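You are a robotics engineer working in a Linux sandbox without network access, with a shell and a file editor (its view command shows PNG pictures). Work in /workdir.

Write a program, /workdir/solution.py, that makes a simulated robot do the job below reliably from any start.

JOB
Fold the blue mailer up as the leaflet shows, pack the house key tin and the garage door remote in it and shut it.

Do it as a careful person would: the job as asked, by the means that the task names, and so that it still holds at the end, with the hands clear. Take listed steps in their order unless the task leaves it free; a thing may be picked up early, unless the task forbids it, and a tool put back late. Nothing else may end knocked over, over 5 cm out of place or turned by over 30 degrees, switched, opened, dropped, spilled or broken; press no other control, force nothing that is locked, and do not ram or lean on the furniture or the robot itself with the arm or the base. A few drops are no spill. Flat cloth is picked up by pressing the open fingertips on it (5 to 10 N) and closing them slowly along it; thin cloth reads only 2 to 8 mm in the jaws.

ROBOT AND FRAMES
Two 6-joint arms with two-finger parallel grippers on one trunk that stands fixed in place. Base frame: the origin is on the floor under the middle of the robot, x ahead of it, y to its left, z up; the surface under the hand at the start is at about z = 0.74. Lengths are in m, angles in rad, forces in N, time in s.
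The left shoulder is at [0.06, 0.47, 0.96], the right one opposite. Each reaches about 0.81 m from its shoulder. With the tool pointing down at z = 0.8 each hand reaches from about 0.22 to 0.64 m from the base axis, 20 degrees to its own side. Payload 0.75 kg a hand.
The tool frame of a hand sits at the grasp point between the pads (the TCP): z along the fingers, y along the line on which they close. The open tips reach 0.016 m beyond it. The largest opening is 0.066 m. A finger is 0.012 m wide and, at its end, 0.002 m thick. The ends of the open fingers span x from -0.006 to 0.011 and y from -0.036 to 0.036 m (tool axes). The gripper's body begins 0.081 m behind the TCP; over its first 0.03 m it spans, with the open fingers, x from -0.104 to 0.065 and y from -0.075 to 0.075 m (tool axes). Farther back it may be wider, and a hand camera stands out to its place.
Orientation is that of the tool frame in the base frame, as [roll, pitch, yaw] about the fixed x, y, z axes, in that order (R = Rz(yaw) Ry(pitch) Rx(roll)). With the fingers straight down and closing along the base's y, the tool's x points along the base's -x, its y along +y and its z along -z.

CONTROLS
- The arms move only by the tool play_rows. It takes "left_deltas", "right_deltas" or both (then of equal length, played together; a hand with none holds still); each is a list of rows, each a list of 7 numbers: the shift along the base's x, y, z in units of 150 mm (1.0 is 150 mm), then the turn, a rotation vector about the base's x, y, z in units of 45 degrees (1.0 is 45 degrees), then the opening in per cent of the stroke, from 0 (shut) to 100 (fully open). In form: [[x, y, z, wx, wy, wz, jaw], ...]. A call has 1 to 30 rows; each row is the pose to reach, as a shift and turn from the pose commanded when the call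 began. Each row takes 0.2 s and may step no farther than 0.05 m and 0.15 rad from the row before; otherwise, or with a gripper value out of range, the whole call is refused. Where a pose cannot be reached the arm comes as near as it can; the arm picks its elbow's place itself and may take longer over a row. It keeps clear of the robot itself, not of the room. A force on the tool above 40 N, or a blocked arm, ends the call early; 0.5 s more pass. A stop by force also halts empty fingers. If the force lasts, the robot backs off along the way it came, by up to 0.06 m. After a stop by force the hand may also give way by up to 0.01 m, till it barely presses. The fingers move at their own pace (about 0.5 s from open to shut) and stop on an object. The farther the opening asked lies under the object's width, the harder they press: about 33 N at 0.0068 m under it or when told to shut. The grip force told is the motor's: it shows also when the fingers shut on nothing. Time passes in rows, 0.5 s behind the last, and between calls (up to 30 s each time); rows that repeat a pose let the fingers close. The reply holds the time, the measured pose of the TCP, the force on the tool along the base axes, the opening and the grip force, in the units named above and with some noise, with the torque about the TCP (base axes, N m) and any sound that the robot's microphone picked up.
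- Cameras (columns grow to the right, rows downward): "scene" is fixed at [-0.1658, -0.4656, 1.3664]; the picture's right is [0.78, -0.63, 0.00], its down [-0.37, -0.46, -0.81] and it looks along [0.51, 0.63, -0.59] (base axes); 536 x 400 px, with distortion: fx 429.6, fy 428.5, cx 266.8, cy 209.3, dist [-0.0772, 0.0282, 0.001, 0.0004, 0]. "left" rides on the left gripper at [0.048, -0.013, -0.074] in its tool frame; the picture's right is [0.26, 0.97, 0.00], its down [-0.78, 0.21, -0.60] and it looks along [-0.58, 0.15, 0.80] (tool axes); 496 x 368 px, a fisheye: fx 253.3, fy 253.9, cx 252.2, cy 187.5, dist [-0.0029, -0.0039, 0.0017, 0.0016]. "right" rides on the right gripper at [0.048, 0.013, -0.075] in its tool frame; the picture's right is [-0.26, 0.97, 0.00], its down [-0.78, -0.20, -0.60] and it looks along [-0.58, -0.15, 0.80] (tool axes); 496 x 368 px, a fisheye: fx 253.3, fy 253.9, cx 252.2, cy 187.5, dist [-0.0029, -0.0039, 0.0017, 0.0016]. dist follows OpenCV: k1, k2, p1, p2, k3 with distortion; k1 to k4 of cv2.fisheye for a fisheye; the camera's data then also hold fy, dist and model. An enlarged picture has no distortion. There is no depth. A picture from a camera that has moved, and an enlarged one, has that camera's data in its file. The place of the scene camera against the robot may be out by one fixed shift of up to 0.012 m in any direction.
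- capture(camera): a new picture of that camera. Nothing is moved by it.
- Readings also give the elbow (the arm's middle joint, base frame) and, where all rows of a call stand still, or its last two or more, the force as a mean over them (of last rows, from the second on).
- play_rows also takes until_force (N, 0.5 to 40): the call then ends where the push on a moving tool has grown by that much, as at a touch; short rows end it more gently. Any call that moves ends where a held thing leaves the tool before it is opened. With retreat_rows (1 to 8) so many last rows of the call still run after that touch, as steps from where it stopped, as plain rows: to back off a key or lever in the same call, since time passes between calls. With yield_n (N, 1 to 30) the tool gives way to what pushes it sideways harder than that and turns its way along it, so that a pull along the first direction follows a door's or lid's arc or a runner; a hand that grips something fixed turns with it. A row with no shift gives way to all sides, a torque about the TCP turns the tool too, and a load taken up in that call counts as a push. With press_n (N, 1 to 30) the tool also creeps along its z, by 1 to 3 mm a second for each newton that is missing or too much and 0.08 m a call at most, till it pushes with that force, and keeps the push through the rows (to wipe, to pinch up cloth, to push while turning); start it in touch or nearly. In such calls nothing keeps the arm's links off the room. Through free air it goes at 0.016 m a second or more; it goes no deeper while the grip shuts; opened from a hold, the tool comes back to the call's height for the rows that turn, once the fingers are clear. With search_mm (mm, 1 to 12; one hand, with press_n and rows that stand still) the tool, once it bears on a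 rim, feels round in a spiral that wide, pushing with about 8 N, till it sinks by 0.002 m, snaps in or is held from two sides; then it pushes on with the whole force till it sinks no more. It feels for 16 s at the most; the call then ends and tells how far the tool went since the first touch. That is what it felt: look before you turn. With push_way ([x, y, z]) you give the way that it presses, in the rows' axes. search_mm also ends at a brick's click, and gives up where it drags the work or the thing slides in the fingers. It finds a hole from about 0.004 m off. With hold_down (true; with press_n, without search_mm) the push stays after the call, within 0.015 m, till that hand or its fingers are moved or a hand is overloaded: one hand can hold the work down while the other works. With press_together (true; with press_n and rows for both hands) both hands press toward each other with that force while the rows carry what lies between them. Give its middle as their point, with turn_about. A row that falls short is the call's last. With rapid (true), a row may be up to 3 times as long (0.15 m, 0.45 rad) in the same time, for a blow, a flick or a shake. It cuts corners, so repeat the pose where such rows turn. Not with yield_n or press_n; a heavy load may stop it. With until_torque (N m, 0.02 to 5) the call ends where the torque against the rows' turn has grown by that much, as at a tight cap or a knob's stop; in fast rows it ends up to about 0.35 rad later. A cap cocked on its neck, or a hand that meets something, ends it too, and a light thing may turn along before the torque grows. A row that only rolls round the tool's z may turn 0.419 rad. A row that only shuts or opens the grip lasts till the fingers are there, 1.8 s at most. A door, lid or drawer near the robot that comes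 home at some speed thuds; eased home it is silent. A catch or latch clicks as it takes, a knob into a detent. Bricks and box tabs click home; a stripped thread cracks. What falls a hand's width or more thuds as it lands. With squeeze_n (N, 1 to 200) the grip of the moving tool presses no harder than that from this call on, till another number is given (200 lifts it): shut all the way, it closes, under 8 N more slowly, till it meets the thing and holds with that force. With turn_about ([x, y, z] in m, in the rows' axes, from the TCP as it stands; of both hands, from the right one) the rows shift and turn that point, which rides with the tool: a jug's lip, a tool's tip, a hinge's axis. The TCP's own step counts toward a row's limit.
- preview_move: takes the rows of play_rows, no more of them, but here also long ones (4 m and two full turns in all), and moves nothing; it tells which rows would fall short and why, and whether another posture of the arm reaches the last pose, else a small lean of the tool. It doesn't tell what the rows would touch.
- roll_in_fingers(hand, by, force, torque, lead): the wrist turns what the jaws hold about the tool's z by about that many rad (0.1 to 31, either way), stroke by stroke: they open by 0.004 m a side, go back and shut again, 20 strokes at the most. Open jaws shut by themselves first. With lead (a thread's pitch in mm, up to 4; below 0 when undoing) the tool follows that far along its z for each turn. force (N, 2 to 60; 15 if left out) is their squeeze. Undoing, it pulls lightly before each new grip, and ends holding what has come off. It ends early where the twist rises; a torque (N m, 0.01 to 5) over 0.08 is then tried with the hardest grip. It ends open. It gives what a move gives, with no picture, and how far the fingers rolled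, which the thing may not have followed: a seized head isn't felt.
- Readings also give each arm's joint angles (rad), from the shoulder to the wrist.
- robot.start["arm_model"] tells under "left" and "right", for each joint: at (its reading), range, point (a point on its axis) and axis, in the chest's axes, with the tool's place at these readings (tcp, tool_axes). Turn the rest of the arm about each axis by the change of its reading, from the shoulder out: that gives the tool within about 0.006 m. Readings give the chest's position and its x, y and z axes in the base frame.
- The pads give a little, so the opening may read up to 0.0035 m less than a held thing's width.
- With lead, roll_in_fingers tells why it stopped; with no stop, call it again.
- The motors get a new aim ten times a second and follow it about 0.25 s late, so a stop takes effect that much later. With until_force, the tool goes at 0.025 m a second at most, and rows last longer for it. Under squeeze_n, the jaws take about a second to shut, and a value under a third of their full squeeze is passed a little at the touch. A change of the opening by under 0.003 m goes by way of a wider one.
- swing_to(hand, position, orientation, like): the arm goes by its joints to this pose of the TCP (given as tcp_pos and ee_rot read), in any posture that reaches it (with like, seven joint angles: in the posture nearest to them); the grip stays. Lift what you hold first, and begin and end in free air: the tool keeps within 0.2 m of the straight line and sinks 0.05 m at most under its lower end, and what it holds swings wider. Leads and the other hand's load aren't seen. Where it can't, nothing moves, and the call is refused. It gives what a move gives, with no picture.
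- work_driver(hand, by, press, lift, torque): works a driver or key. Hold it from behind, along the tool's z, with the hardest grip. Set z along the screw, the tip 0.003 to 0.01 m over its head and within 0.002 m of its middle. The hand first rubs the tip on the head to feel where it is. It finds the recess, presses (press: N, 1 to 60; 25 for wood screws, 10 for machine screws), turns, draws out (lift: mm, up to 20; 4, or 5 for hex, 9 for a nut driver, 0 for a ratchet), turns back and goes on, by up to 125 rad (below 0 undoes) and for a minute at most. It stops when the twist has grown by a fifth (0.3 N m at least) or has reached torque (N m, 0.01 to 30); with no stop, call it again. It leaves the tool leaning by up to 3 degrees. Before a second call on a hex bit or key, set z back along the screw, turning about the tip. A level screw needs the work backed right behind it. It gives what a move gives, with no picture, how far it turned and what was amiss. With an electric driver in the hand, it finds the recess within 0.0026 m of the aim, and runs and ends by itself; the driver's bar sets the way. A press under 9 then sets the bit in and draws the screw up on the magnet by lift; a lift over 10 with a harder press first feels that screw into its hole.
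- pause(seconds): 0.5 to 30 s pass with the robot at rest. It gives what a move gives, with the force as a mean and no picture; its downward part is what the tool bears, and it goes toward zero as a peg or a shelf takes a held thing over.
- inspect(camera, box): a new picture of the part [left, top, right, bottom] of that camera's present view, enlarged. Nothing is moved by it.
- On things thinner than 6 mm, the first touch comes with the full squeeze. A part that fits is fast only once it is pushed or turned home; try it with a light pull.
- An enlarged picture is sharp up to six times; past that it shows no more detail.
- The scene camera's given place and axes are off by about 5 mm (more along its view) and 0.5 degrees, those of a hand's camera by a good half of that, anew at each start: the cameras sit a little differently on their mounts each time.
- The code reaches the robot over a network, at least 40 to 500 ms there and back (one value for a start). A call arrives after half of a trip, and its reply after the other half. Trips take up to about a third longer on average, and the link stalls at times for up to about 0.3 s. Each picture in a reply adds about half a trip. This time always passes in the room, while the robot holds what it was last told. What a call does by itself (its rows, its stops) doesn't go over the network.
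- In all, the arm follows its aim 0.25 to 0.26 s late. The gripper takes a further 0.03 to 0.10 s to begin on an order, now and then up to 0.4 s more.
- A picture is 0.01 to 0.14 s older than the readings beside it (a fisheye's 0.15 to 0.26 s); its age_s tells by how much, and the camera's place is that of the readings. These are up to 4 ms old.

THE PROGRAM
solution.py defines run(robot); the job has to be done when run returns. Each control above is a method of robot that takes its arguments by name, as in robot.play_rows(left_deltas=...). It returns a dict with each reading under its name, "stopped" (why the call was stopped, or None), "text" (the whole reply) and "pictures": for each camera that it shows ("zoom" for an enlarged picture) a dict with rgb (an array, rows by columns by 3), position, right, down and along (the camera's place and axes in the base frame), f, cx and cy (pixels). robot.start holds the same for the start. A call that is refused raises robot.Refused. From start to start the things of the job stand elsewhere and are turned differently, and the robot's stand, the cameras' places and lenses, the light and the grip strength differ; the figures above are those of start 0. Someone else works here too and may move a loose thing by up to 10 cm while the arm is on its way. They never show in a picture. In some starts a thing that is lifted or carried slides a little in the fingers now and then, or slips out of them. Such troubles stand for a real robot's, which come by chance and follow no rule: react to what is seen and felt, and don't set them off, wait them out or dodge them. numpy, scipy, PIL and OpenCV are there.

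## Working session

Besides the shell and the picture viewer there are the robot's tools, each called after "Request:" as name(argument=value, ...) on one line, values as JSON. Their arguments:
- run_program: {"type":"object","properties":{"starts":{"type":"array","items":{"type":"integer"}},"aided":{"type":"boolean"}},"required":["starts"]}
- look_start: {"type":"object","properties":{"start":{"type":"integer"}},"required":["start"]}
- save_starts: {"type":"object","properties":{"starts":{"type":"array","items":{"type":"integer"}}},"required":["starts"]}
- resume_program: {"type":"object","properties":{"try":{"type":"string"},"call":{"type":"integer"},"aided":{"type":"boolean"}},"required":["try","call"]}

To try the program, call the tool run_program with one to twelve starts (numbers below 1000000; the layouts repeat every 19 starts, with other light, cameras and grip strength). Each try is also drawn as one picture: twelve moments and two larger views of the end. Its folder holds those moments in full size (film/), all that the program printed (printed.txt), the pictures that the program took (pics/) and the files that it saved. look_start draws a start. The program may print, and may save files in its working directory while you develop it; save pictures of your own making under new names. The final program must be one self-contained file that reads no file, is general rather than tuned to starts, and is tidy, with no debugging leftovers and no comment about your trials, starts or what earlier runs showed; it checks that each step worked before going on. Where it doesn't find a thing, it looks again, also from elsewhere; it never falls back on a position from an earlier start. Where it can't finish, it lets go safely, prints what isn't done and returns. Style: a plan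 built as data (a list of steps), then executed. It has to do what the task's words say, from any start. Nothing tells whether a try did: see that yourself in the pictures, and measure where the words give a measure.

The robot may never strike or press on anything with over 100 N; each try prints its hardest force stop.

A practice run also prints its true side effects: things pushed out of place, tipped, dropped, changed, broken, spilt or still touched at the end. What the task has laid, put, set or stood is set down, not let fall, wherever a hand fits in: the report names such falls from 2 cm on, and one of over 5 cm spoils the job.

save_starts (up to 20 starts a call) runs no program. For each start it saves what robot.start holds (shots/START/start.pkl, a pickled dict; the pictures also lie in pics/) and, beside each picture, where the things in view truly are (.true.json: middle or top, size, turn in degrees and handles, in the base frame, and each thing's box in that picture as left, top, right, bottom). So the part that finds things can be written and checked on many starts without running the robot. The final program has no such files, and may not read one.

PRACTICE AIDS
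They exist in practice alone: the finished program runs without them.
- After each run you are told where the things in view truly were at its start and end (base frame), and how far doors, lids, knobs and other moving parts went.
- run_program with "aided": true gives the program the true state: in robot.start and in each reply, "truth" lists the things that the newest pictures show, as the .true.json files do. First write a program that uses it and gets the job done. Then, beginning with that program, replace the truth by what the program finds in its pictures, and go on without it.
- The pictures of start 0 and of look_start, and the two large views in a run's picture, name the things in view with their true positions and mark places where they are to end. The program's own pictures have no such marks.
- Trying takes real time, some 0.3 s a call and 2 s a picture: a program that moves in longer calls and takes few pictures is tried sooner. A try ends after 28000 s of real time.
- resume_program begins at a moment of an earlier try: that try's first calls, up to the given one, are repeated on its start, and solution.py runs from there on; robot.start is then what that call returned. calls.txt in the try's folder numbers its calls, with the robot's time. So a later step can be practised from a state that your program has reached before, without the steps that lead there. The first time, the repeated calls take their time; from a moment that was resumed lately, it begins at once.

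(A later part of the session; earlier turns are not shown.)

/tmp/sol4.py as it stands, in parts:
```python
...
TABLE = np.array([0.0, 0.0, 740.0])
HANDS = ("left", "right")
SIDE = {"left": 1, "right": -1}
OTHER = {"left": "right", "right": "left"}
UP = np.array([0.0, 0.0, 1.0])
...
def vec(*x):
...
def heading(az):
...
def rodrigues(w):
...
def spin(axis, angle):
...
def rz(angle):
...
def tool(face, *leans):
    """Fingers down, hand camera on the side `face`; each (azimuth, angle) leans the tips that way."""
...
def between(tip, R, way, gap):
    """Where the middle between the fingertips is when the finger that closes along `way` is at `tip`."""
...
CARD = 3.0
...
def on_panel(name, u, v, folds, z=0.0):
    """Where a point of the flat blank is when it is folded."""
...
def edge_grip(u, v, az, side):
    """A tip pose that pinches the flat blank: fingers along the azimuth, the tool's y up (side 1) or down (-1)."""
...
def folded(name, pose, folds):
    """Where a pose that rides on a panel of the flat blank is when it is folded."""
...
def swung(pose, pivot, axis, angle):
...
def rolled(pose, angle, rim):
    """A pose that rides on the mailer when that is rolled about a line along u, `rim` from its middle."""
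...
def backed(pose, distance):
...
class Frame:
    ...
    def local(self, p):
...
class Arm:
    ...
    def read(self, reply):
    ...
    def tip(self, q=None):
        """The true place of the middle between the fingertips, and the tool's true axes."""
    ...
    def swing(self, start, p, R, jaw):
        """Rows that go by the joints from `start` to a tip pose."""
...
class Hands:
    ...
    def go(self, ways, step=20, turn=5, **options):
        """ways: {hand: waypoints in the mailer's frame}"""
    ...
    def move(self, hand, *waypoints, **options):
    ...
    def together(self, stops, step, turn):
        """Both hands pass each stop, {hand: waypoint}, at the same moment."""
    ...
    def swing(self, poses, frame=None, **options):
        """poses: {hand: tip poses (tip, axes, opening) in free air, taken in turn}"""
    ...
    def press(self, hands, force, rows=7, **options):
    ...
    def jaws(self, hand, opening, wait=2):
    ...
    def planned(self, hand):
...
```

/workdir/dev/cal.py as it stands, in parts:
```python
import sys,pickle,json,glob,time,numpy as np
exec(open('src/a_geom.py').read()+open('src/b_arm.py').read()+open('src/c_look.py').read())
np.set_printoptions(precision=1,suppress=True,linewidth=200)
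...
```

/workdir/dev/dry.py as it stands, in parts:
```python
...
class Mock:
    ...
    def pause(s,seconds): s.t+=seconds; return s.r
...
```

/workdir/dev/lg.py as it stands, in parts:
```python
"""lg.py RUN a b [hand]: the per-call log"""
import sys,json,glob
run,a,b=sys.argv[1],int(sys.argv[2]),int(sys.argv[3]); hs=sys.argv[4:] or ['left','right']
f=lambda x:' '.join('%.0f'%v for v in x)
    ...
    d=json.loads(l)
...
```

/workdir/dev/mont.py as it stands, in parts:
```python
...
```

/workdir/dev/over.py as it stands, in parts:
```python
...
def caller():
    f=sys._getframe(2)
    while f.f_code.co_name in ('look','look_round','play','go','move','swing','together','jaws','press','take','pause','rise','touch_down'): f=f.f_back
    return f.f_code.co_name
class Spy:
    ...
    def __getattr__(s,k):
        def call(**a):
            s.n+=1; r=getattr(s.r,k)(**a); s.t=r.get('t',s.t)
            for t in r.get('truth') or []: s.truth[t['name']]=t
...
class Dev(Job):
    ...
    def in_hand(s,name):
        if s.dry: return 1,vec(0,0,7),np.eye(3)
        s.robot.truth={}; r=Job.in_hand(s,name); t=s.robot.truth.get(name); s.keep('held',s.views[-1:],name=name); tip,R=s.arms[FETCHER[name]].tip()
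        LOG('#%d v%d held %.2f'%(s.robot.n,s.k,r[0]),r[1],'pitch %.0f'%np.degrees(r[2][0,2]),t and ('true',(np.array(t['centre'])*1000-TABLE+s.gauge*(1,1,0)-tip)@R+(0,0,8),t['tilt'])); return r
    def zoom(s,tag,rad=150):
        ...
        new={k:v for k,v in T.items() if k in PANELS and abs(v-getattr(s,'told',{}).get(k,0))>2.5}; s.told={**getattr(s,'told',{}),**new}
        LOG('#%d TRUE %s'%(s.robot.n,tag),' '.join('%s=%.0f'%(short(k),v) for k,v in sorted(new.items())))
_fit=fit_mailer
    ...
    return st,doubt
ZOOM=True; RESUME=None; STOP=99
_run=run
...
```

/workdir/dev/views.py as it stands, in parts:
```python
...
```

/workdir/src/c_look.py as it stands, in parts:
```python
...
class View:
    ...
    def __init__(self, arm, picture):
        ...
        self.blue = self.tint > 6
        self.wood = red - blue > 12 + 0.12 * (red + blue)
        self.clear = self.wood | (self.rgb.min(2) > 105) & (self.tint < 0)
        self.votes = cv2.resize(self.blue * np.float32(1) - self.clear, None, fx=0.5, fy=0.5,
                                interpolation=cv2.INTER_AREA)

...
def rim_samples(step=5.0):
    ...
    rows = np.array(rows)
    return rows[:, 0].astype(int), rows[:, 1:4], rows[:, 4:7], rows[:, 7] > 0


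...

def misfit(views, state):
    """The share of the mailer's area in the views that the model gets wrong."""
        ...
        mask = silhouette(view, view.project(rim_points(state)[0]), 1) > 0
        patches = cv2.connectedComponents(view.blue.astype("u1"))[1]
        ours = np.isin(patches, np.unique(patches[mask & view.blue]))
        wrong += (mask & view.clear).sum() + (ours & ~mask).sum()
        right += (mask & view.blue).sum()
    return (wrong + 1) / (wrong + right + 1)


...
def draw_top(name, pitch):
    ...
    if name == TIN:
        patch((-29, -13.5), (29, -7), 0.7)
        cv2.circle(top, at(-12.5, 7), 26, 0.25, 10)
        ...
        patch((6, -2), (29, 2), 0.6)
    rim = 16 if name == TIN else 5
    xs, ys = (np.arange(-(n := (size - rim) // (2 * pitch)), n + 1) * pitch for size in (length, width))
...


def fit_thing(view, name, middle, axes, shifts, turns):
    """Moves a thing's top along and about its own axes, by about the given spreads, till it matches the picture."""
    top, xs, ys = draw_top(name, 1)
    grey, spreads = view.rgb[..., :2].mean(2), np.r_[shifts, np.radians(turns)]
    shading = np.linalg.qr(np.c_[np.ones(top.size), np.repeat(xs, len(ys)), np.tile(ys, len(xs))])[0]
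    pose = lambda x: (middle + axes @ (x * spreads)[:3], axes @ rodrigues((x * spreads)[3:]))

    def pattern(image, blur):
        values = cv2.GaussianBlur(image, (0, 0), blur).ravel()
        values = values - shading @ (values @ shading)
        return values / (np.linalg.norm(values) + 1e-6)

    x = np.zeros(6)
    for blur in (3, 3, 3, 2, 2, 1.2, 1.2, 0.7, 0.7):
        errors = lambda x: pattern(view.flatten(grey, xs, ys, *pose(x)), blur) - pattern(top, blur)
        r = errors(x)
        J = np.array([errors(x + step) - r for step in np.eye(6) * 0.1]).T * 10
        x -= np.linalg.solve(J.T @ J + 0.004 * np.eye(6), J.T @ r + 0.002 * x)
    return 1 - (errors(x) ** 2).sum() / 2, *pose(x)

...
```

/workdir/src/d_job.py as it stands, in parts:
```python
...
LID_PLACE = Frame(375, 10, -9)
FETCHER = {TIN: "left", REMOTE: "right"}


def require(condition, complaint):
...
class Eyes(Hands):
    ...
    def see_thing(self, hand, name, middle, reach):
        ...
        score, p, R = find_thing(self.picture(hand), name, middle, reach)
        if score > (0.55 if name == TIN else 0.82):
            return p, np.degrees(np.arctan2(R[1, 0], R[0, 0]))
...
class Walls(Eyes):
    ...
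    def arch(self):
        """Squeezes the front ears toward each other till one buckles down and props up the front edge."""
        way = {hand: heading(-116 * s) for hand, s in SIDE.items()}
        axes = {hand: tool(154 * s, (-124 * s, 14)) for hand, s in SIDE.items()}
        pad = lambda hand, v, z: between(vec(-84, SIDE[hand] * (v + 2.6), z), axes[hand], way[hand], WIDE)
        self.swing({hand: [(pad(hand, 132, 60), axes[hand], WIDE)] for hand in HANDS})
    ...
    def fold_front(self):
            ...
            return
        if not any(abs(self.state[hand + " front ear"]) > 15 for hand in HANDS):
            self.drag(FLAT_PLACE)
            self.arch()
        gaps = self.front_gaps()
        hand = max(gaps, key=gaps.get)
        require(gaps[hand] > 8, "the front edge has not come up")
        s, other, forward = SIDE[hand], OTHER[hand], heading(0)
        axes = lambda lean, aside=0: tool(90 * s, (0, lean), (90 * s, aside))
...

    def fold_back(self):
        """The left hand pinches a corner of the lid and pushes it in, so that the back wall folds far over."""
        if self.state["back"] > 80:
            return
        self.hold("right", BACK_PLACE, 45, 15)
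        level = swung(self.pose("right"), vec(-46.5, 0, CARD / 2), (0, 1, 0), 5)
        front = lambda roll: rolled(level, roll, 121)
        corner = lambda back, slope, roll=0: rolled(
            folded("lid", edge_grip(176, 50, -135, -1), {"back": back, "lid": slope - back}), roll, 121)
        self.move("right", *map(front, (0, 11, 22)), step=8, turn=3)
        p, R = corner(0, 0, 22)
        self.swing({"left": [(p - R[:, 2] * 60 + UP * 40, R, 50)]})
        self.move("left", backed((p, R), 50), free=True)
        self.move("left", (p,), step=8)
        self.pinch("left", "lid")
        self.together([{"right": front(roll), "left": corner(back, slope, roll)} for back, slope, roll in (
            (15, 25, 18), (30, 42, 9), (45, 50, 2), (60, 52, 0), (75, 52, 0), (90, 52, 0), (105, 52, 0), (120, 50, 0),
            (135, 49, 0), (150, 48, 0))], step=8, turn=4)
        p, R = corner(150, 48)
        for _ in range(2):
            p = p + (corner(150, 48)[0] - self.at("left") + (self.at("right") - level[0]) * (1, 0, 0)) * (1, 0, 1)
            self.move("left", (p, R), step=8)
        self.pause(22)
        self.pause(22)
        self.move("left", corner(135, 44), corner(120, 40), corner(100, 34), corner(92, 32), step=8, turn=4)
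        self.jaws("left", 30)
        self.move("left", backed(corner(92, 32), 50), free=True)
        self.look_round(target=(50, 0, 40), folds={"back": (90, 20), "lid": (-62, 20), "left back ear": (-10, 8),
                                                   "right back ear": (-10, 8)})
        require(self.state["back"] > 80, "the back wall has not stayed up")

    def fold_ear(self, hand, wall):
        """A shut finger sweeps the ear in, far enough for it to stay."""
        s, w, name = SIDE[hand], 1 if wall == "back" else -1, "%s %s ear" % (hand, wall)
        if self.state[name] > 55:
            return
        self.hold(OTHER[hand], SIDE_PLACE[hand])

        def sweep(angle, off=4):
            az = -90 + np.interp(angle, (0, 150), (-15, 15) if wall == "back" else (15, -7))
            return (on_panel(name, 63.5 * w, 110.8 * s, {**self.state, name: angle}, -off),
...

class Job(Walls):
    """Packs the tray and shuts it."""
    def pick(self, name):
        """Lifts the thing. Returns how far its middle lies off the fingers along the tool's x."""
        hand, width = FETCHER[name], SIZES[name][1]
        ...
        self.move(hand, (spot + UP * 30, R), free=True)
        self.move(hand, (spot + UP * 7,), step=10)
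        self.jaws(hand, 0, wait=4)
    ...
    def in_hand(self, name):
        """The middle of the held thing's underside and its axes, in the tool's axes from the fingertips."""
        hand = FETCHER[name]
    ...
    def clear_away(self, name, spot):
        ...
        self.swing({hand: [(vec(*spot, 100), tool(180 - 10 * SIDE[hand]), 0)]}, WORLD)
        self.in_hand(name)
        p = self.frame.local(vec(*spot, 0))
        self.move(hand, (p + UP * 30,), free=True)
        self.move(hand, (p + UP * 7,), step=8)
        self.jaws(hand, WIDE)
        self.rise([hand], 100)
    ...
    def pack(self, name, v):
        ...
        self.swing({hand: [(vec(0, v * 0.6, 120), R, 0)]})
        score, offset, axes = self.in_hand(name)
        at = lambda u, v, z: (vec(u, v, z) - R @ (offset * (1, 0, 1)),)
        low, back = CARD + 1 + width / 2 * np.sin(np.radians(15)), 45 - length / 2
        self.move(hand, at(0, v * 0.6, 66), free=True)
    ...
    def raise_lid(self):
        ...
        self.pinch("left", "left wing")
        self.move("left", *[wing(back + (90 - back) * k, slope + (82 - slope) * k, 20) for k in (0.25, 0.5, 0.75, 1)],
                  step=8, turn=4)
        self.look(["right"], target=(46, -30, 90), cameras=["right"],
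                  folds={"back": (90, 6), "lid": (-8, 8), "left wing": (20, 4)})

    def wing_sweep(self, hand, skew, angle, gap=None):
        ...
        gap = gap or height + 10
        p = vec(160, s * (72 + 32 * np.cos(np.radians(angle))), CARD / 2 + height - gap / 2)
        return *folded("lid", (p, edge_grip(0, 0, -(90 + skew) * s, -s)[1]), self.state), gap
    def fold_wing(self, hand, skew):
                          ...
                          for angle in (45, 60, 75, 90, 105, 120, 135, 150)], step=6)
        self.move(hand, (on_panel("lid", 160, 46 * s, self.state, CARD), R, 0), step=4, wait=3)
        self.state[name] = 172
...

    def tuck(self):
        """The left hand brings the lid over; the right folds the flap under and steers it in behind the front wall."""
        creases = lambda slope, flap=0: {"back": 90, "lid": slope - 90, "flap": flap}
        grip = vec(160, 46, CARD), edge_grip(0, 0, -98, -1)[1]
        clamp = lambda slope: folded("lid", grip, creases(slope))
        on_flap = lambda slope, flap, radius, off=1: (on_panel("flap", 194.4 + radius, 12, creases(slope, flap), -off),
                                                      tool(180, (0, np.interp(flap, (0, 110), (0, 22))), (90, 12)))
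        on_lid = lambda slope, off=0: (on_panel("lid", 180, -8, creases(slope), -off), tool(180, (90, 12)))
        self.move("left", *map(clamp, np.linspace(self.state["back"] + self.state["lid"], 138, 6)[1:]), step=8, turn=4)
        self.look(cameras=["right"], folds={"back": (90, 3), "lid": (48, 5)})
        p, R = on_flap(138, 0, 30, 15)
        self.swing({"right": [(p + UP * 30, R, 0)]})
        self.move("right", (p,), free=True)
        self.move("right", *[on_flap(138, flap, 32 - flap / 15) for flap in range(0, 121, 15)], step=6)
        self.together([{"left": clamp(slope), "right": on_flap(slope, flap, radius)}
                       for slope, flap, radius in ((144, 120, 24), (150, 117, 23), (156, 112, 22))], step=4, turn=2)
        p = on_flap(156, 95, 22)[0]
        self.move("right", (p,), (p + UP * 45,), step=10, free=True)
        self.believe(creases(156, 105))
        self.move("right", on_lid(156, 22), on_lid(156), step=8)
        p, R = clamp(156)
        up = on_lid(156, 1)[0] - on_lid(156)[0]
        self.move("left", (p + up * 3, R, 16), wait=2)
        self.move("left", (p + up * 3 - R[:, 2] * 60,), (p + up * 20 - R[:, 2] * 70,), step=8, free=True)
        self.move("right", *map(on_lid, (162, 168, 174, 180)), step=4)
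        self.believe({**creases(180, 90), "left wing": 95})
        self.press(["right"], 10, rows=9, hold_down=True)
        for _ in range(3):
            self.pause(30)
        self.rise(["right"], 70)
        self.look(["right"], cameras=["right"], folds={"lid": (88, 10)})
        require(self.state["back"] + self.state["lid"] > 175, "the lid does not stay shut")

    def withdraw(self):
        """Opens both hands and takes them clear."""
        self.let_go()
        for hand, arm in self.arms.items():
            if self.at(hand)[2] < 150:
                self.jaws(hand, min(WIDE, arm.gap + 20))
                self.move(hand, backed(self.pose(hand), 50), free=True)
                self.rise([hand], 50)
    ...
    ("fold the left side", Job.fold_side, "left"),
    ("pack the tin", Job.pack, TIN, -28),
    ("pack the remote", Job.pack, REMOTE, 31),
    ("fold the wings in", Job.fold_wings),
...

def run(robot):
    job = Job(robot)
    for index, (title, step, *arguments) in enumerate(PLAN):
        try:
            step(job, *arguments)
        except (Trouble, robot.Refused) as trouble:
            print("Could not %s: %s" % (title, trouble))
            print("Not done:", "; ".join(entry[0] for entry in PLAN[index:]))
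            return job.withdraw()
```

```bash
cd /workdir; cat > /tmp/a.py <<'E'
exec(open('/workdir/dev/views.py').read())
xs,ys=np.arange(-46,46,.33),np.arange(-30,30,.33); ims=[]
for f in sorted(glob.glob('/workdir/runs/065*/v*_held.pkl')):
    d,V=load(f); name=d['name']; t=d['things'].get(name); view=V[0]; tip,R=view.arm.tip(view.q)
    score, p, axes = max((fit_thing(view, name, tip + R @ vec(x, 0, -9), R @ spin((1, 0, 0), 180) @ rz(yaw),
                                        (6, 2, 4), (2, 8, 2)) for yaw in (0, 180) for x in (-16, -8, 0, 8, 16)),key=lambda match: match[0])
    im=view.flatten(view.lens['rgb'],xs,ys,p,axes)[...,::-1].clip(0,255).astype('u1')
    top,a,b=draw_top(name,.33); T=np.zeros(im.shape[:2],'f4'); i,j=int((a[0]+46)/.33),int((b[0]+30)/.33); T[i:i+len(a),j:j+len(b)]=top
    im[cv2.Canny((T*255).astype('u1'),30,60)>0]=(0,0,255); ims.append(im)
cv2.imwrite('/workdir/pics/m0.png',np.hstack(ims))
E
python3 /tmp/a.py
```

```text
(no output)
```

View /workdir/pics/m0.png

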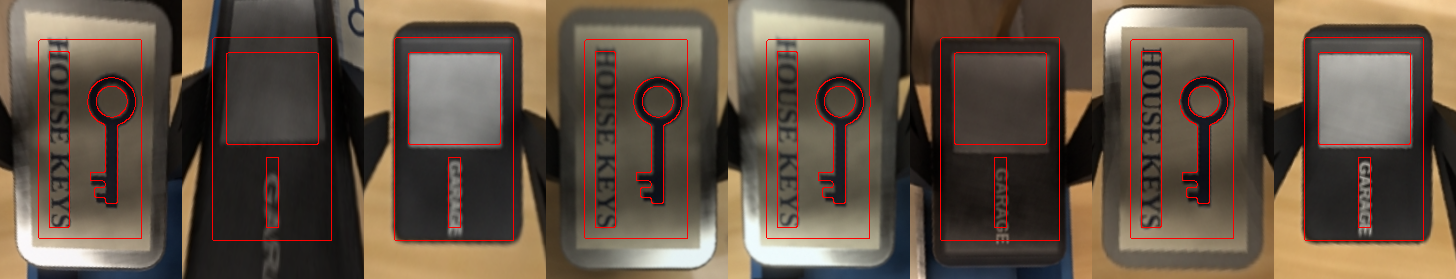

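```bash
cd /workdir; python3 - <<'E'
s=open('src/c_look.py').read()
a=s.index('    top, xs, ys = draw_top(name, 1)\n    grey, spreads'); b=s.index('    x = np.zeros(6)\n    for blur')
s=s[:a]+'''    top, xs, ys = draw_top(name, 1)
    grey, spreads = np.log(view.rgb[..., :2].mean(2) + 10), np.r_[shifts, np.radians(turns)]
    pose = lambda x: (middle + axes @ (x * spreads)[:3], axes @ rodrigues((x * spreads)[3:]))

    def pattern(image, blur):
        values = (cv2.GaussianBlur(image, (0, 0), blur) - cv2.GaussianBlur(image, (0, 0), 2.5 * blur)).ravel()
        return values / (np.linalg.norm(values) + 1e-6)

'''+s[b:]
s=s.replace("for blur in (3, 3, 3, 2, 2, 1.2, 1.2, 0.7, 0.7):","for blur in np.repeat((3, 2, 1.4), 5):").replace("pattern(top, blur)","pattern(np.log(top), blur)")
s=s.replace("patch((-29, -13.5), (29, -7), 0.7)","patch((-28.5, -13.5), (28.5, -7), 0.62)").replace("rim = 16 if name == TIN else 5","rim = 15 if name == TIN else 6")
s=s.replace("0.004 * np.eye(6), J.T @ r + 0.002 * x","0.005 * np.eye(6), J.T @ r + 0.005 * x")
open('src/c_look.py','w').write(s)
E
cat >> /tmp/a.py <<'E'
G={'1':(-3,3,0),'14':(2,-2,0),'7':(0,0,0),'11':(0,0,0)}
for f in sorted(glob.glob('/workdir/runs/065*/v*_held.pkl')):
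    d,V=load(f); name=d['name']; t=d['things'].get(name); view=V[0]; tip,R=view.arm.tip(view.q)
    score, p, axes = max((fit_thing(view, name, tip + R @ vec(x, 0, -9), R @ spin((1, 0, 0), 180) @ rz(yaw),
                                        (6, 2, 4), (2, 8, 2)) for yaw in (0, 180) for x in (-16, -8, 0, 8, 16)),key=lambda match: match[0])
    print(f[18:-9],name[:5],'%.2f'%score,(p - axes[:, 2] * THICK - tip) @ R,'pitch %.0f'%np.degrees((R.T@axes)[0,2]),(np.array(t['centre'])*1000-TABLE+G[f.split('start')[1].split('/')[0]]-tip)@R+(0,0,8))
for f in sorted(glob.glob('/workdir/runs/065*/v*_thing.pkl')):
    d,V=load(f); t=d['things'].get(d['name'])
    sc,p,R=find_thing(V[0],d['name'],d['middle'],d['reach'])
    other=find_thing(V[0],TIN if d['name']!=TIN else REMOTE,d['middle'],d['reach'])[0]
    print(d['name'][0],'%.2f/%.2f'%(sc,other),end=' ')
E
python3 /tmp/a.py
```

```text
start1/v031 house 0.92 [1.6 0.5 5. ] pitch -1 [-2.   0.2  6.8]
start1/v038 garag 0.87 [ 1.6 -0.5  4.3] pitch -1 [ 1.  -0.   4.7]
start11/v005 garag 0.96 [-0.4  0.4 15.4] pitch -6 [ 2.  -4.3 14.2]
start14/v005 house 0.93 [0.2 1.1 3.8] pitch -3 [-0.7  1.9  5.8]
start14/v033 house 0.92 [1.1 1.3 4. ] pitch 0 [ 1.  -0.2  3.4]
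start14/v040 garag 0.90 [-2.3 -0.5  9.1] pitch 3 [-1.1 -0.5  6.7]
start7/v005 house 0.95 [-2.4 -0.6  7.3] pitch 1 [ 2.3 -3.7  4.6]
start7/v009 garag 0.96 [-1.3  0.   7.5] pitch -1 [4.8 0.  5.9]
h 0.97/0.39 g 0.95/0.40 h 0.97/0.33 h 0.66/0.34 h 0.95/0.60 h 0.97/0.35 h 0.95/0.59 h 0.94/0.47 g 0.95/0.34 g 0.95/0.40 g 0.95/0.97 h 0.97/0.55 g 0.95/0.39 g 0.95/0.31 g 0.95/0.38 h 0.96/0.56 h 0.96/0.57 h 0.98/0.44 h 0.96/0.57 g 0.95/0.36 h 0.96/0.45 h 0.97/0.32 h 0.96/0.43 h 0.93/0.50 g 0.95/0.36 g 0.97/0.39 g 0.94/0.20 h 0.92/0.53 h 0.93/0.50 h 0.97/0.49 h 0.93/0.54 g 0.94/0.38 g 0.94/0.40 g 0.96/0.38 
```

View /workdir/pics/m0.png

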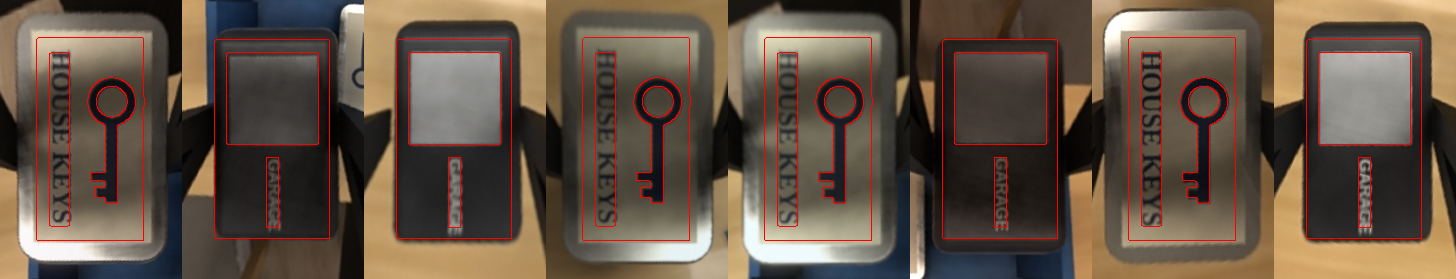

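```bash
cd /workdir; python3 dev/lg.py 065_start1 388 410; ls runs/065_start1/pics | tail -12; python3 dev/mont.py 3 0.9 runs/065_start1/pics/39[0-9]_right.png runs/065_start1/pics/40[0-9]_right.png runs/065_start1/z411*
```

```text
390 f | l 71 47 115 lag 2 -2 3 F -3 2 1 g5.0 | r 13 -138 235 lag 0 0 2 F 2 1 -2 g65.6
391 tuck | l 5 45 101 lag 1 -1 5 F 3 -1 2 g4.8 | r 13 -138 236 lag 0 0 3 F 1 2 -2 g65.6
392 tuck | l 5 45 101 lag 1 -1 5 F 2 -1 2 g4.8 | r 13 -138 237 lag 0 0 3 F 1 1 -2 g65.6
394 tuck | l 2 47 100 lag 0 -1 4 F 1 0 1 g4.8 | r -33 8 178 lag -1 -4 -4 F -3 -6 -0 g0.1
395 tuck | l 1 47 100 lag -0 -1 4 F 1 -1 2 g4.8 | r -32 12 153 lag -0 0 1 F 1 1 2 g0.1
396 tuck | l 5 52 94 lag 4 4 -2 F 4 2 -1 g4.9 | r -35 16 102 lag -7 4 5 F -5 -1 7 g0.1
397 tuck | l 0 51 82 lag 5 5 2 F 4 2 0 g4.9 | r -42 15 81 lag -3 3 7 F -4 -3 11 g0.1
398 tuck | l -3 49 84 lag 2 3 3 F 4 1 2 g4.9 | r -47 13 116 lag -2 1 -5 F -0 -0 -3 g0.1
399 tuck | l -3 49 83 lag 2 3 2 F 4 0 3 g4.8 | r -20 -10 98 lag 2 -2 6 F 1 -3 10 g0.1
400 tuck | l -2 49 87 lag 1 3 3 F 4 0 -0 g15.4 | r -20 -10 98 lag 2 -2 6 F -0 -4 7 g0.1
401 tuck | l -4 114 110 lag 2 -1 7 F 3 -1 -4 g15.8 | r -22 -9 96 lag -0 -1 4 F -1 0 1 g0.1
402 tuck | l -4 114 110 lag -0 0 0 F 2 -1 -3 g15.8 | r -29 -8 75 lag 0 -0 14 F -1 -4 20 g0.1
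403 tuck | l -4 115 111 lag -0 1 1 F 2 -2 -3 g15.8 | r -29 -8 74 lag 0 -0 13 F 0 -0 10 g0.1
404 tuck | l -4 115 113 lag -0 1 3 F 1 0 -0 g15.8 | r -30 -8 54 lag -1 0 -20 F -0 0 7 g0.1
405 tuck | l -3 115 116 lag 1 1 5 F -0 0 -1 g15.8 | r -30 -8 54 lag -2 0 -20 F -0 -0 10 g0.1
406 tuck | l -3 115 117 lag 1 1 6 F -1 -0 0 g15.8 | r -30 -8 54 lag -1 0 -20 F -1 -1 9 g0.1
407 tuck | l -3 115 117 lag 1 1 7 F 0 -0 0 g15.8 | r -28 -12 117 lag 1 -3 -27 F -0 0 -2 g0.1
408 tuck | l -3 115 117 lag 1 1 7 F 0 0 -0 g15.8 | r -35 -114 178 lag 1 1 8 F 2 5 -1 g66.0
409 tuck | l -3 115 117 lag 1 1 7 F 0 -1 -1 g15.8 | r -35 -114 178 lag 0 -0 -0 F 2 4 0 g66.0
399_right.json
399_right.png
433_right.json
433_right.png
434_zoom.json
434_zoom.png
438_right.json
438_right.png
458_right.json
458_right.png
459_zoom.json
459_zoom.png
```

View /workdir/pics/m0.png

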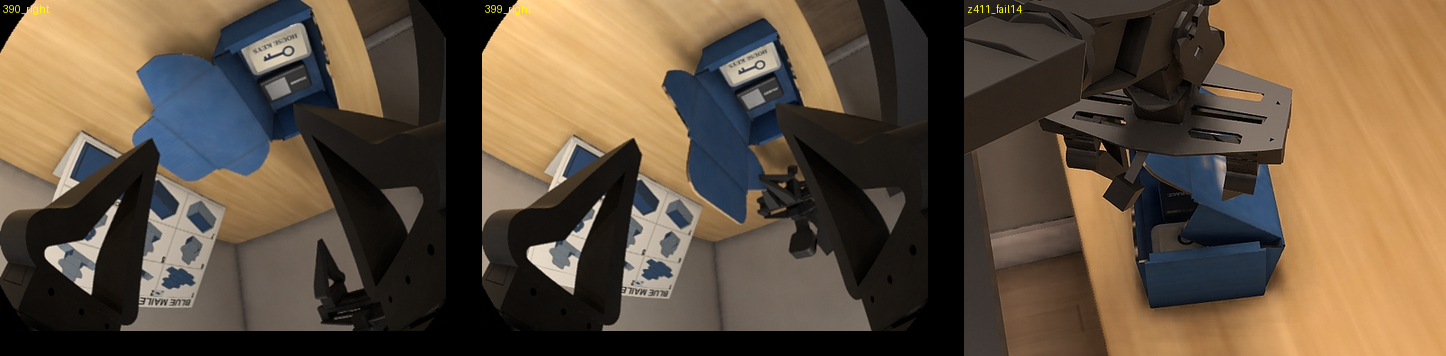

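```bash
cd /workdir; cat > dev/see.py <<'E'
"""see.py RUN n n n : the model over the saved views"""
exec(open('/workdir/dev/views.py').read())
ims=[]
for a in sys.argv[1:]:
    if 'start' in a: run=a; continue
    d,V=load(glob.glob('/workdir/runs/%s/v%03d_*.pkl'%(run,int(a)))[0])
    for v in V:
        im=(v.lens['rgb'][...,::-1]).copy()
        if 'state' in d:
            px=v.project(rim_points(d['state'])[0]); m=silhouette(v,px,1)>0
            im[m&v.clear]=im[m&v.clear]//2+np.array([0,0,127],'u1'); im[~m&v.blue]=im[~m&v.blue]//2+np.array([0,127,0],'u1')
            for o in np.split(px[0],RIM_STARTS): cv2.polylines(im,[o.round().astype('i4')],True,(0,255,255),1)
        ims.append(im)
c=min(3,len(ims)) if len(ims)!=4 else 2
ims+=[ims[0]*0]*(-len(ims)%c)
cv2.imwrite('/workdir/pics/m0.png',np.vstack([np.hstack(ims[i:i+c]) for i in range(0,len(ims),c)]))
E
python3 dev/see.py 065_start14 27 43 47 46
```

```text
(no output)
```

View /workdir/pics/m0.png

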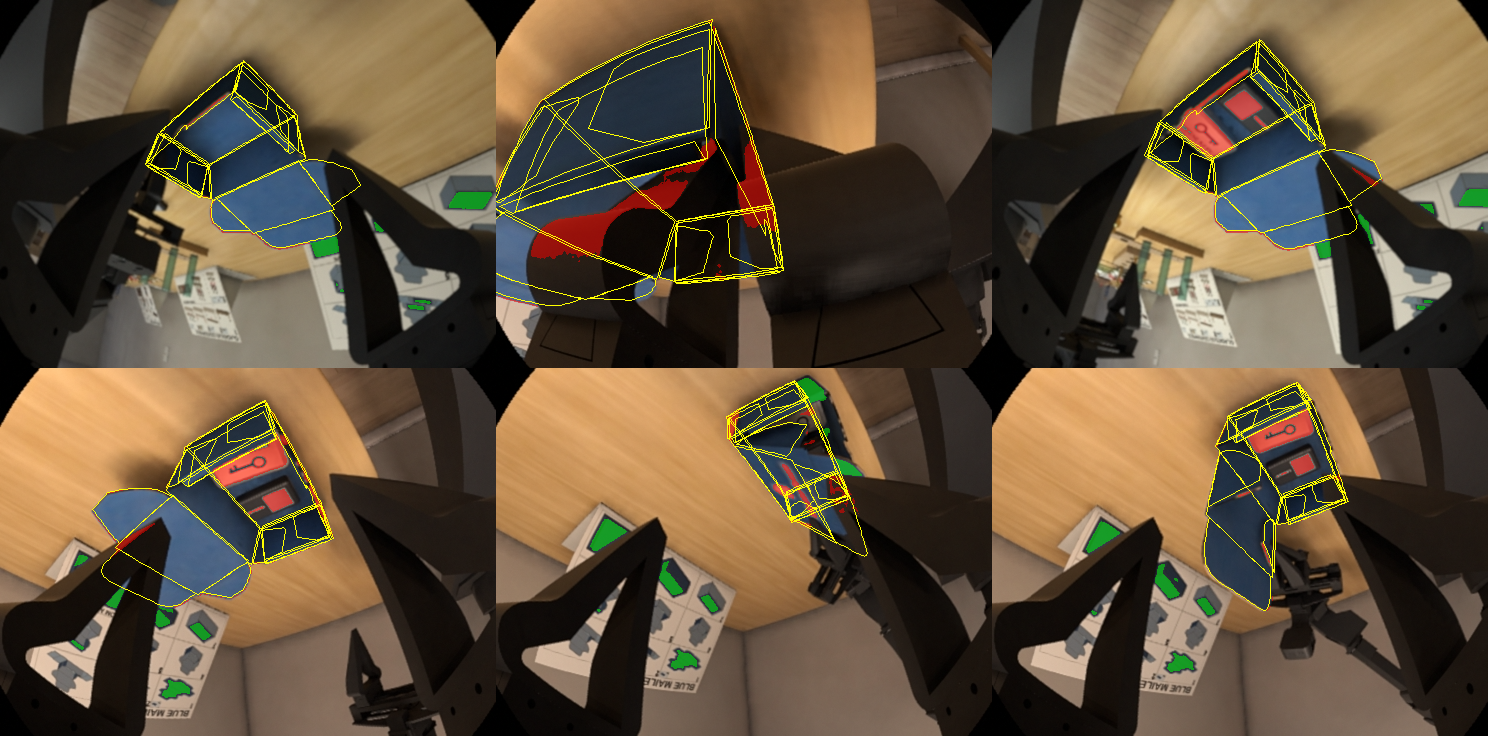

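```bash
cd /workdir; cp -r src src_065; python3 - <<'E'
s=open('src/c_look.py').read()
def rep(a,b,n=1):
    global s
    assert s.count(a)>=1,a
    s=s.replace(a,b)
rep('''        self.wood = red - blue > 12 + 0.12 * (red + blue)
        self.clear = self.wood | (self.rgb.min(2) > 105) & (self.tint < 0)
''','''        wood = (red - blue > 12 + 0.12 * (red + blue)) & (red > 0.38 * np.percentile(red, 95))
        self.clear = wood | (self.rgb.min(2) > 105) & (self.tint < 0)
''')
rep('''        patches = cv2.connectedComponents(view.blue.astype("u1"))[1]
        ours = np.isin(patches, np.unique(patches[mask & view.blue]))
        wrong += (mask & view.clear).sum() + (ours & ~mask).sum()
''','''        wrong += (mask & joined(view.clear, ~mask)).sum() + (~mask & joined(view.blue, mask)).sum()
''')
rep('''def misfit(views, state):''','''def joined(patches, region):
    """The patches that reach into the region."""
    labels = cv2.connectedComponents(patches.astype("u1"))[1]
    return np.isin(labels, np.unique(labels[patches & region]))


def misfit(views, state):''')
open('src/c_look.py','w').write(s)

s=open('src/d_job.py').read()
rep("if score > (0.55 if name == TIN else 0.82):","if score > 0.78:")
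rep('''        way = {hand: heading(-116 * s) for hand, s in SIDE.items()}
        axes = {hand: tool(154 * s, (-124 * s, 14)) for hand, s in SIDE.items()}
        pad = lambda hand, v, z: between(vec(-84, SIDE[hand] * (v + 2.6), z)''','''        way = {hand: heading(-123 * s) for hand, s in SIDE.items()}
        axes = {hand: tool(147 * s, (-130 * s, 14)) for hand, s in SIDE.items()}
        pad = lambda hand, v, z: between(vec(-84, SIDE[hand] * (v + 3.2), z)''')
rep('''        if not any(abs(self.state[hand + " front ear"]) > 15 for hand in HANDS):
            self.drag(FLAT_PLACE)
            self.arch()
        gaps = self.front_gaps()
        hand = max(gaps, key=gaps.get)
        require(gaps[hand] > 8, "the front edge has not come up")
''','''        if not any(self.state[hand + " front ear"] < -20 for hand in HANDS):
            self.drag(FLAT_PLACE)
            self.arch()
        gaps = self.front_gaps()
        hand = max(gaps, key=gaps.get)
        require(gaps[hand] > 10 and self.state[hand + " front ear"] < -20, "the front edge has not come up")
''')
a=s.index('    def fold_back(self):'); b=s.index('class Job(Walls)')
s=s[:a]+'''    def fold_back(self):
        """The left hand pinches a corner of the lid and pushes it in, so that the back wall folds far over and sets."""
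        if self.state["back"] > 88:
            return
        self.hold("right", BACK_PLACE, 45, 15)
        level = swung(self.pose("right"), vec(-46.5, 0, CARD / 2), (0, 1, 0), 5)
        front = lambda roll: rolled(level, roll, 121)
        corner = lambda back, slope, roll=0: rolled(
            folded("lid", edge_grip(176, 50, -135, -1), {"back": back, "lid": slope - back}), roll, 121)
        first = self.state["back"], self.state["back"] + self.state["lid"]
        tilt = 22 if corner(*first)[0][2] < 55 else 0
        self.move("right", *map(front, (0, tilt / 2, tilt)), step=8, turn=3)
        p, R = corner(*first, tilt)
        self.swing({"left": [(p - R[:, 2] * 60 + UP * 40, R, 50)]})
        self.move("left", backed((p, R), 50), free=True)
        self.move("left", (p,), step=8)
        self.pinch("left", "lid")
        self.together([{"right": front(roll * tilt), "left": corner(back, slope, roll * tilt)} for back, slope, roll in (
            (15, 25, 0.8), (30, 42, 0.4), (45, 50, 0.1), (60, 52, 0), (75, 52, 0), (90, 52, 0), (105, 52, 0),
            (120, 50, 0), (135, 49, 0), (150, 48, 0)) if back > first[0] + 8], step=8, turn=4)
        p, R = corner(150, 48)
        for _ in range(2):
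            p = p + (corner(150, 48)[0] - self.at("left") + (self.at("right") - level[0]) * (1, 0, 0)) * (1, 0, 1)
            self.move("left", (p, R), step=8)
        for _ in range(3):
            self.pause(27)
        self.move("left", corner(135, 42), corner(120, 35), corner(103, 27), step=8, turn=4)
        self.jaws("left", 30)
        self.move("left", backed(corner(103, 27), 50), free=True)
        self.look_round(target=(50, 0, 40), folds={"back": (98, 20), "lid": (-74, 20), "left back ear": (-10, 15),
                                                   "right back ear": (-20, 15)})
        require(self.state["back"] > 88, "the back wall has not stayed up")

    def fold_ear(self, hand, wall):
        """A shut finger sweeps the ear in, far enough for it to stay; it keeps low, to spare the wall's crease."""
        s, w, name = SIDE[hand], 1 if wall == "back" else -1, "%s %s ear" % (hand, wall)
        if self.state[name] > 55:
            return
        self.hold(OTHER[hand], SIDE_PLACE[hand])

        def sweep(angle, off=4):
            az = -90 + np.interp(angle, (0, 150), (-15, 15) if wall == "back" else (15, -7))
            p = on_panel(name, 59 * w, 113 * s, {**self.state, name: angle}, -off)
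            return vec(p[0], p[1], 14), tool((az + 180) * s, (az * s, 50))

        first = self.state[name]
        p, R = sweep(first, 22)
        self.swing({hand: [(p - R[:, 2] * 60 + UP * 10, R, 0)]})
        self.move(hand, backed((p, R), 25), free=True)
        self.move(hand, (p,), step=10)
        self.state[wall] = min(self.state[wall], 92)
        self.move(hand, *map(sweep, np.linspace(first + 10, 152, 8)), step=8)
        self.move(hand, *map(sweep, (130, 110, 90, 70)), (sweep(70)[0] + vec(0, 35 * s, 35),), step=12, free=True)
        self.look_round(target=(0, 50 * s, 25), folds={name: (72, 15), wall: (self.state[wall], 6)})
        require(self.state[name] > 55, "the %s has not stayed in" % name)

    def side_stroke(self, hand, outer, total, lean, jaw, lap, off):
        """One finger lies `lap` from the inner wall's end; `total` is the sum of the side's three creases."""
        s, R = SIDE[hand], tool(180, (-90 * SIDE[hand], lean))
        creases = {hand + " outer": outer, hand + " top": (total - outer) / 2, hand + " inner": (total - outer) / 2}
        return between(on_panel(hand + " inner", 14, s * (204 - lap), creases, -off), R, vec(0, s, 0), jaw), R, jaw

    def lift_side(self, hand):
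        """The holder rolls the mailer; the hand reaches under the raised side and carries it up and over."""
        s, other = SIDE[hand], OTHER[hand]
        rim = 84 if self.state[other + " outer"] > 45 else 121
        level, roll = self.pose(other), s * 24 * 288 / (204 + rim)
        axes = lambda lean: tool(180, (-90 * s, lean))
        self.swing({hand: [(vec(-75, 165 * s, 110), axes(60), 0)]})
        self.move(other, rolled(level, roll / 2, rim), rolled(level, roll, rim), step=8, turn=3)
        self.move(hand, (vec(-75, 160 * s, 62), axes(66)), free=True)
        self.move(hand, (vec(14, 158 * s, 62),), step=12)
        self.together([{other: rolled(level, roll / 2, rim), hand: (vec(14, 154 * s, 68),)},
                       {other: level, hand: self.side_stroke(hand, 46, 50, 66, 0, 26, 3)}], step=6, turn=3)
        return [(60, 65, 58, 0, 25, 2), (75, 80, 48, 0, 24, 2), (88, 97, 36, 12, 23, 2), (90, 125, 28, 30, 23, 1),
                (91, 155, 20, 42, 23, 1)]

    def straddle_side(self, hand):
        """Brings the open fingers down round a side that has sprung back."""
        outer = self.state[hand + " outer"]
        p, R, jaw = self.side_stroke(hand, outer, 154, 34, 54, 23, 14)
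        self.swing({hand: [(p + UP * 50, R, jaw)]})
        self.move(hand, (p,), free=True)
        return [(outer, 156, 34, 52, 23, 1), ((outer + 91) / 2, 168, 26, 48, 23, 1)]

    def fold_side(self, hand):
        """Stands the outer wall up, rolls the inner wall over the ears and strokes its tab down into the slot."""
        s, axes = SIDE[hand], lambda lean: tool(180, (-90 * SIDE[hand], lean))
        self.hold(OTHER[hand], SIDE_PLACE[hand])
        self.clicked, rows = False, [(92, 180, 12, 46, 24, 1), (92, 210, 6, 42, 22, 1), (91, 235, 0, 36, 18, 1)]
        if self.state[hand + " outer"] < 35:
            rows = self.lift_side(hand) + rows
        elif self.state[hand + " outer"] < 78:
            rows = self.straddle_side(hand) + rows
        else:
            self.swing({hand: [(vec(14, 76 * s, 110), axes(0), 30)]})
            self.move(hand, (vec(14, 76 * s, 70),), free=True)
            rows = []
        self.move(hand, *[self.side_stroke(hand, *row) for row in rows + [(90, 250, -5, 27, 13, 1)]], step=6, turn=4)
        self.jaws(hand, 0, wait=3)
        z = self.planned(hand)[2]
        self.move(hand, (vec(14, 77 * s, z), axes(5)), turn=2, wait=1)
        self.move(hand, (vec(14, 79 * s, z - 2), axes(-6)), turn=2, wait=1)
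        self.press([hand], 18, rows=9, squeeze_n=6)
        self.move(hand, (None, None, 22), wait=2, squeeze_n=200)
        self.move(hand, (vec(14, 79 * s, 80), axes(6), 26), (vec(8, 68 * s, 82), axes(55), 0), free=True)
        self.move(hand, (vec(8, 66 * s, 66),), step=8)
        self.press([hand], 12, rows=9)
        self.move(hand, (vec(14, 100 * s, 110),), free=True)
        self.believe({hand + " " + part: 90 for part in ("front ear", "back ear", "top", "inner")})
        self.look_round(target=(0, 40 * s, 30), folds={hand + " outer": (90, 20), "back": (self.state["back"], 6)})
        require(self.clicked and self.state[hand + " outer"] > 78, "the %s tab has not clicked home" % hand)


'''+s[b:]
rep('''self.move(hand, (spot + UP * 7,), step=10)''','''self.move(hand, (spot + UP * 5,), step=10)''')
rep('''        score, p, axes = max((fit_thing(view, name, tip + R @ vec(x, 0, -9), R @ spin((1, 0, 0), 180) @ rz(yaw),
                                        (4, 0.5, 3), (0, 5, 0)) for yaw in (0, 180) for x in (-20, -10, 0, 10, 20)),
                             key=lambda match: match[0])
        return score, (p - axes[:, 2] * THICK - tip) @ R, R.T @ axes
''','''        score, p, axes = max((fit_thing(view, name, tip + R @ vec(x, 0, -9), R @ spin((1, 0, 0), 180) @ rz(yaw),
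                                        (6, 2, 4), (2, 8, 2)) for yaw in (0, 180) for x in (-16, -8, 0, 8, 16)),
                             key=lambda match: match[0])
        return (p - axes[:, 2] * THICK - tip) @ R * (1, 0, 1) if score > 0.7 else vec(0, 0, 5)
''')
rep('''"""The middle of the held thing's underside and its axes, in the tool's axes from the fingertips."""''','''"""The middle of the held thing's underside, in the tool's axes from the fingertips."""''')
rep('''"""Lifts the thing. Returns how far its middle lies off the fingers along the tool's x."""''','''"""Lifts the thing by the middle of its long sides."""''')
rep('''        self.in_hand(name)
        p = self.frame.local(vec(*spot, 0))
        self.move(hand, (p + UP * 30,), free=True)
        self.move(hand, (p + UP * 7,), step=8)
''','''        p = self.frame.local(vec(*spot, self.in_hand(name)[2]))
        self.move(hand, (p + UP * 25,), free=True)
        self.move(hand, (p,), step=8)
''')
rep('''        score, offset, axes = self.in_hand(name)
        at = lambda u, v, z: (vec(u, v, z) - R @ (offset * (1, 0, 1)),)
''','''        offset = R @ self.in_hand(name)
        at = lambda u, v, z: (vec(u, v, z) - offset,)
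''')
a=s.index('    def tuck(self):'); b=s.index('    def withdraw(self):')
s=s[:a]+'''    def tuck(self):
        """The left hand brings the lid over; the right folds the flap under and steers it in behind the front wall."""
        back = self.state["back"]
        creases = lambda slope, flap=0: {"back": back, "lid": slope - back, "flap": flap}
        clamp = lambda slope: folded("lid", (vec(166, 48, CARD), edge_grip(0, 0, -98, -1)[1]), creases(slope))
        on_lid = lambda slope, off=0: (on_panel("lid", 178, -8, creases(slope), -off), tool(180, (90, 12)))

        def on_flap(slope, flap, radius, off=0):
            p = on_panel("flap", 194.4 + radius, 0, creases(slope, flap), -off - 5)
            return p, tool(180, (0, np.interp(flap, (0, 110), (0, 22))), (90, 12))

        def bring(left, right, times):
            """Leads both hands by what the creases' springs hold them back."""
            for _ in range(times):
                self.go({hand: [(self.planned(hand) + np.clip(pose[0] - self.at(hand), -6, 6),)]
                         for hand, pose in (("left", left), ("right", right))}, step=4)

        for _ in range(3):
            self.move("left", *map(clamp, np.linspace(back + self.state["lid"], 138, 6)[1:]), step=8, turn=4)
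            self.look(cameras=["right"], folds={"lid": (138 - back, 5)})
            p, R = on_flap(138, self.state["flap"], 38, 12)
            self.swing({"right": [(p + UP * 30, R, 0)]})
            self.move("right", (p,), free=True)
            self.move("right", *[on_flap(138, flap, 37) for flap in np.linspace(self.state["flap"], 124, 9)], step=6)
            bring(clamp(138), on_flap(138, 124, 37), 1)
            lead = {hand: self.planned(hand) - pose[0] for hand, pose in
                    (("left", clamp(138)), ("right", on_flap(138, 124, 37)))}
            self.together([{hand: (pose[0] + lead[hand], pose[1]) for hand, pose in
                            (("left", clamp(slope)), ("right", on_flap(slope, flap, radius)))}
                           for slope, flap, radius in ((144, 122, 36), (150, 119, 34), (156, 115, 31))], step=4, turn=2)
            p = on_flap(156, 95, 30)[0]
            self.move("right", (p,), (p + vec(-15, 0, 65),), step=10, free=True)
            self.look(cameras=["right"], folds={"lid": (156 - back, 5), "flap": (85, 25)})
            if self.state["flap"] > 82:
                break
        require(self.state["flap"] > 82, "the flap has not gone in")
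        slope = back + self.state["lid"]
        self.move("right", on_lid(slope, 22), on_lid(slope), step=8)
        p, R = self.planned("left"), clamp(156)[1]
        up = on_lid(156, 1)[0] - on_lid(156)[0]
        self.move("left", (p + up * 3, R, 16), wait=2)
        self.move("left", (p + up * 3 - R[:, 2] * 60,), (p + up * 20 - R[:, 2] * 70,), step=8, free=True)
        self.move("right", *map(on_lid, np.linspace(slope, 178, 5)[1:]), step=4)
        self.believe({**creases(180, 90), "left wing": 105})
        self.press(["right"], 8, rows=9, hold_down=True)
        for _ in range(3):
            self.pause(30)
        self.rise(["right"], 70)
        self.look_round(folds={"lid": (90, 10), "flap": (90, 30)})
        require(self.state["back"] + self.state["lid"] > 175, "the lid does not stay shut")

'''+s[b:]
rep('''p = vec(160, s * (72 + 32 * np.cos(np.radians(angle))), CARD / 2 + height - gap / 2)''','''p = vec(163, s * (72 + 32 * np.cos(np.radians(angle))), CARD / 2 + height - gap / 2)''')
rep('''on_panel("lid", 160, 46 * s, self.state, CARD)''','''on_panel("lid", 166, 48 * s, self.state, CARD)''')
rep('''Job.pack, TIN, -28''','''Job.pack, TIN, -31''')
rep('''Job.pack, REMOTE, 31''','''Job.pack, REMOTE, 28''')
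rep('''        self.move("left", *[wing(back + (90 - back) * k, slope + (82 - slope) * k, 20) for k in (0.25, 0.5, 0.75, 1)],
                  step=8, turn=4)
''','''        self.move("left", *[wing(back, angle, 20) for angle in np.linspace(slope, 82, 6)[1:]], step=8, turn=4)
''')
rep('''folds={"back": (90, 6), "lid": (-8, 8), "left wing": (20, 4)})''','''folds={"back": (back, 3), "lid": (82 - back, 8), "left wing": (20, 4)})''')
a=s.index('def run(robot):')
s=s[:a]+'''def run(robot):
    job = Job(robot)
    for index, (title, step, *arguments) in enumerate(PLAN):
        for _ in range(TRIES):
            try:
                step(job, *arguments)
                break
            except (Trouble, robot.Refused) as trouble:
                print("Could not %s: %s" % (title, trouble))
                job.withdraw()
        else:
            print("Not done:", "; ".join(entry[0] for entry in PLAN[index:]))
            return
'''
rep('''FETCHER = {TIN: "left", REMOTE: "right"}
''','''FETCHER = {TIN: "left", REMOTE: "right"}
TRIES = 3
''')
open('src/d_job.py','w').write(s)

s=open('dev/over.py').read()
rep("if s.dry: return 1,vec(0,0,7),np.eye(3)","if s.dry: return vec(0,0,5)")
rep("""LOG('#%d v%d held %.2f'%(s.robot.n,s.k,r[0]),r[1],'pitch %.0f'%np.degrees(r[2][0,2]),""","""LOG('#%d v%d held'%(s.robot.n,s.k),r,""")
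rep("""        return r
    def true(s):""","""        if not s.dry and caller() in EACH and s.robot.last=='play_rows': s.zoom(caller(),110)
        return r
    def true(s):""")
rep("s.n+=1; r=getattr","s.n+=1; s.last=k; r=getattr")
rep("ZOOM=True; RESUME","EACH=(); ZOOM=True; RESUME")
rep("'rise','touch_down')","'rise','touch_down','bring')")
rep("""        LOG('#%d TRUE %s'%(s.robot.n,tag),""","""        if new or not tag in EACH: LOG('#%d TRUE %s'%(s.robot.n,tag),""")
open('dev/over.py','w').write(s)
E
sed -n 80,140p dev/dry.py; ./mk; timeout 500 python3 dev/dry.py 2>&1 | cut -c1-200 | tail -60
```

```text
        return s.r
    def swing_to(s,hand,position,orientation,like):
        h=hand; s.q[h]=np.delete(like,2); s.aim[h]=s.q[h].copy(); s.r=dict(s.r); s.r[h+'_tcp_pos']=position; s.r[h+'_ee_rot']=orientation; s.r[h+'_joint angles']=like; s.t+=4; print('flip',np.degrees(like).round()); return s.r
    def setup(s,job,G): G['require']=lambda *a:0; G['LOG']=print
    def pause(s,seconds): s.t+=seconds; return s.r
if __name__=='__main__':
    SKIP=int(sys.argv[1]) if len(sys.argv)>1 else 0
    m=Mock(); M['run'](m); print('time %.0f s, %d calls'%(m.t,m.n))
== 0 survey
== 1 clear_away
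== 2 clear_away
== 3 fold_front
== 4 fold_back
== 5 fold_ear
== 6 fold_ear
== 7 fold_ear
== 8 fold_ear
== 9 fold_side
== 10 fold_side
== 11 pack
== 12 pack
== 13 fold_wings
flip [  8.  30.   0. 110. -98. -86.  48.]
== 14 tuck
#276 tuck:1225 (19 rows)  r.bar/flap=3@19
#278 tuck:1229 (9 rows)  r.bar/flap=-1@7
#279 tuck:1233 (9 rows)  r.bar/flap=0@1
#287 tuck:1250 (7 rows)  l q[  51    8  109 -173  -44  161] q5min 44 
time 788 s, 287 calls
```

```bash
cd /workdir; sed -i 's/self.look_round(folds={"lid": (90, 10), "flap": (90, 30)})/self.look(["right"], cameras=["right"], folds={"lid": (90, 10), "flap": (90, 30)})/' src/d_job.py; ./mk "EACH=('tuck',)"
cat > dev/sum.py <<'E'
"""sum.py RUN : one short block per start"""
import sys,glob,re
for f in sorted(glob.glob('/workdir/runs/%s_*/dev.txt'%sys.argv[1])):
    out=[]
    for l in open(f):
        l=l.strip()
        if l.startswith('=='): p=l.split(); out.append('|%s%s'%(p[1],p[3] if len(sys.argv)>2 else ''))
        elif l.startswith('!!'): out.append(re.sub(r"Trouble|\[.*","",l)[:90])
        elif 'TRUE end' in l or 'TRUE fail' in l: out+=l.split()[3:]
        elif l.startswith('sound'): out.append('<'+l.split()[2]+'>')
        elif l.startswith('stop'): out.append('<'+l[:50]+'>')
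        elif 'None None' in l: out.append('<unseen>')
        elif (m:=re.search(r' m(0\.[1-9]\d|1\.\d\d)',l)): out.append('<m%s@%s>'%(m.group(1),l.split()[1]))
    print(f.split('/')[-2],' '.join(out))
E
```

```text
(no output)
```

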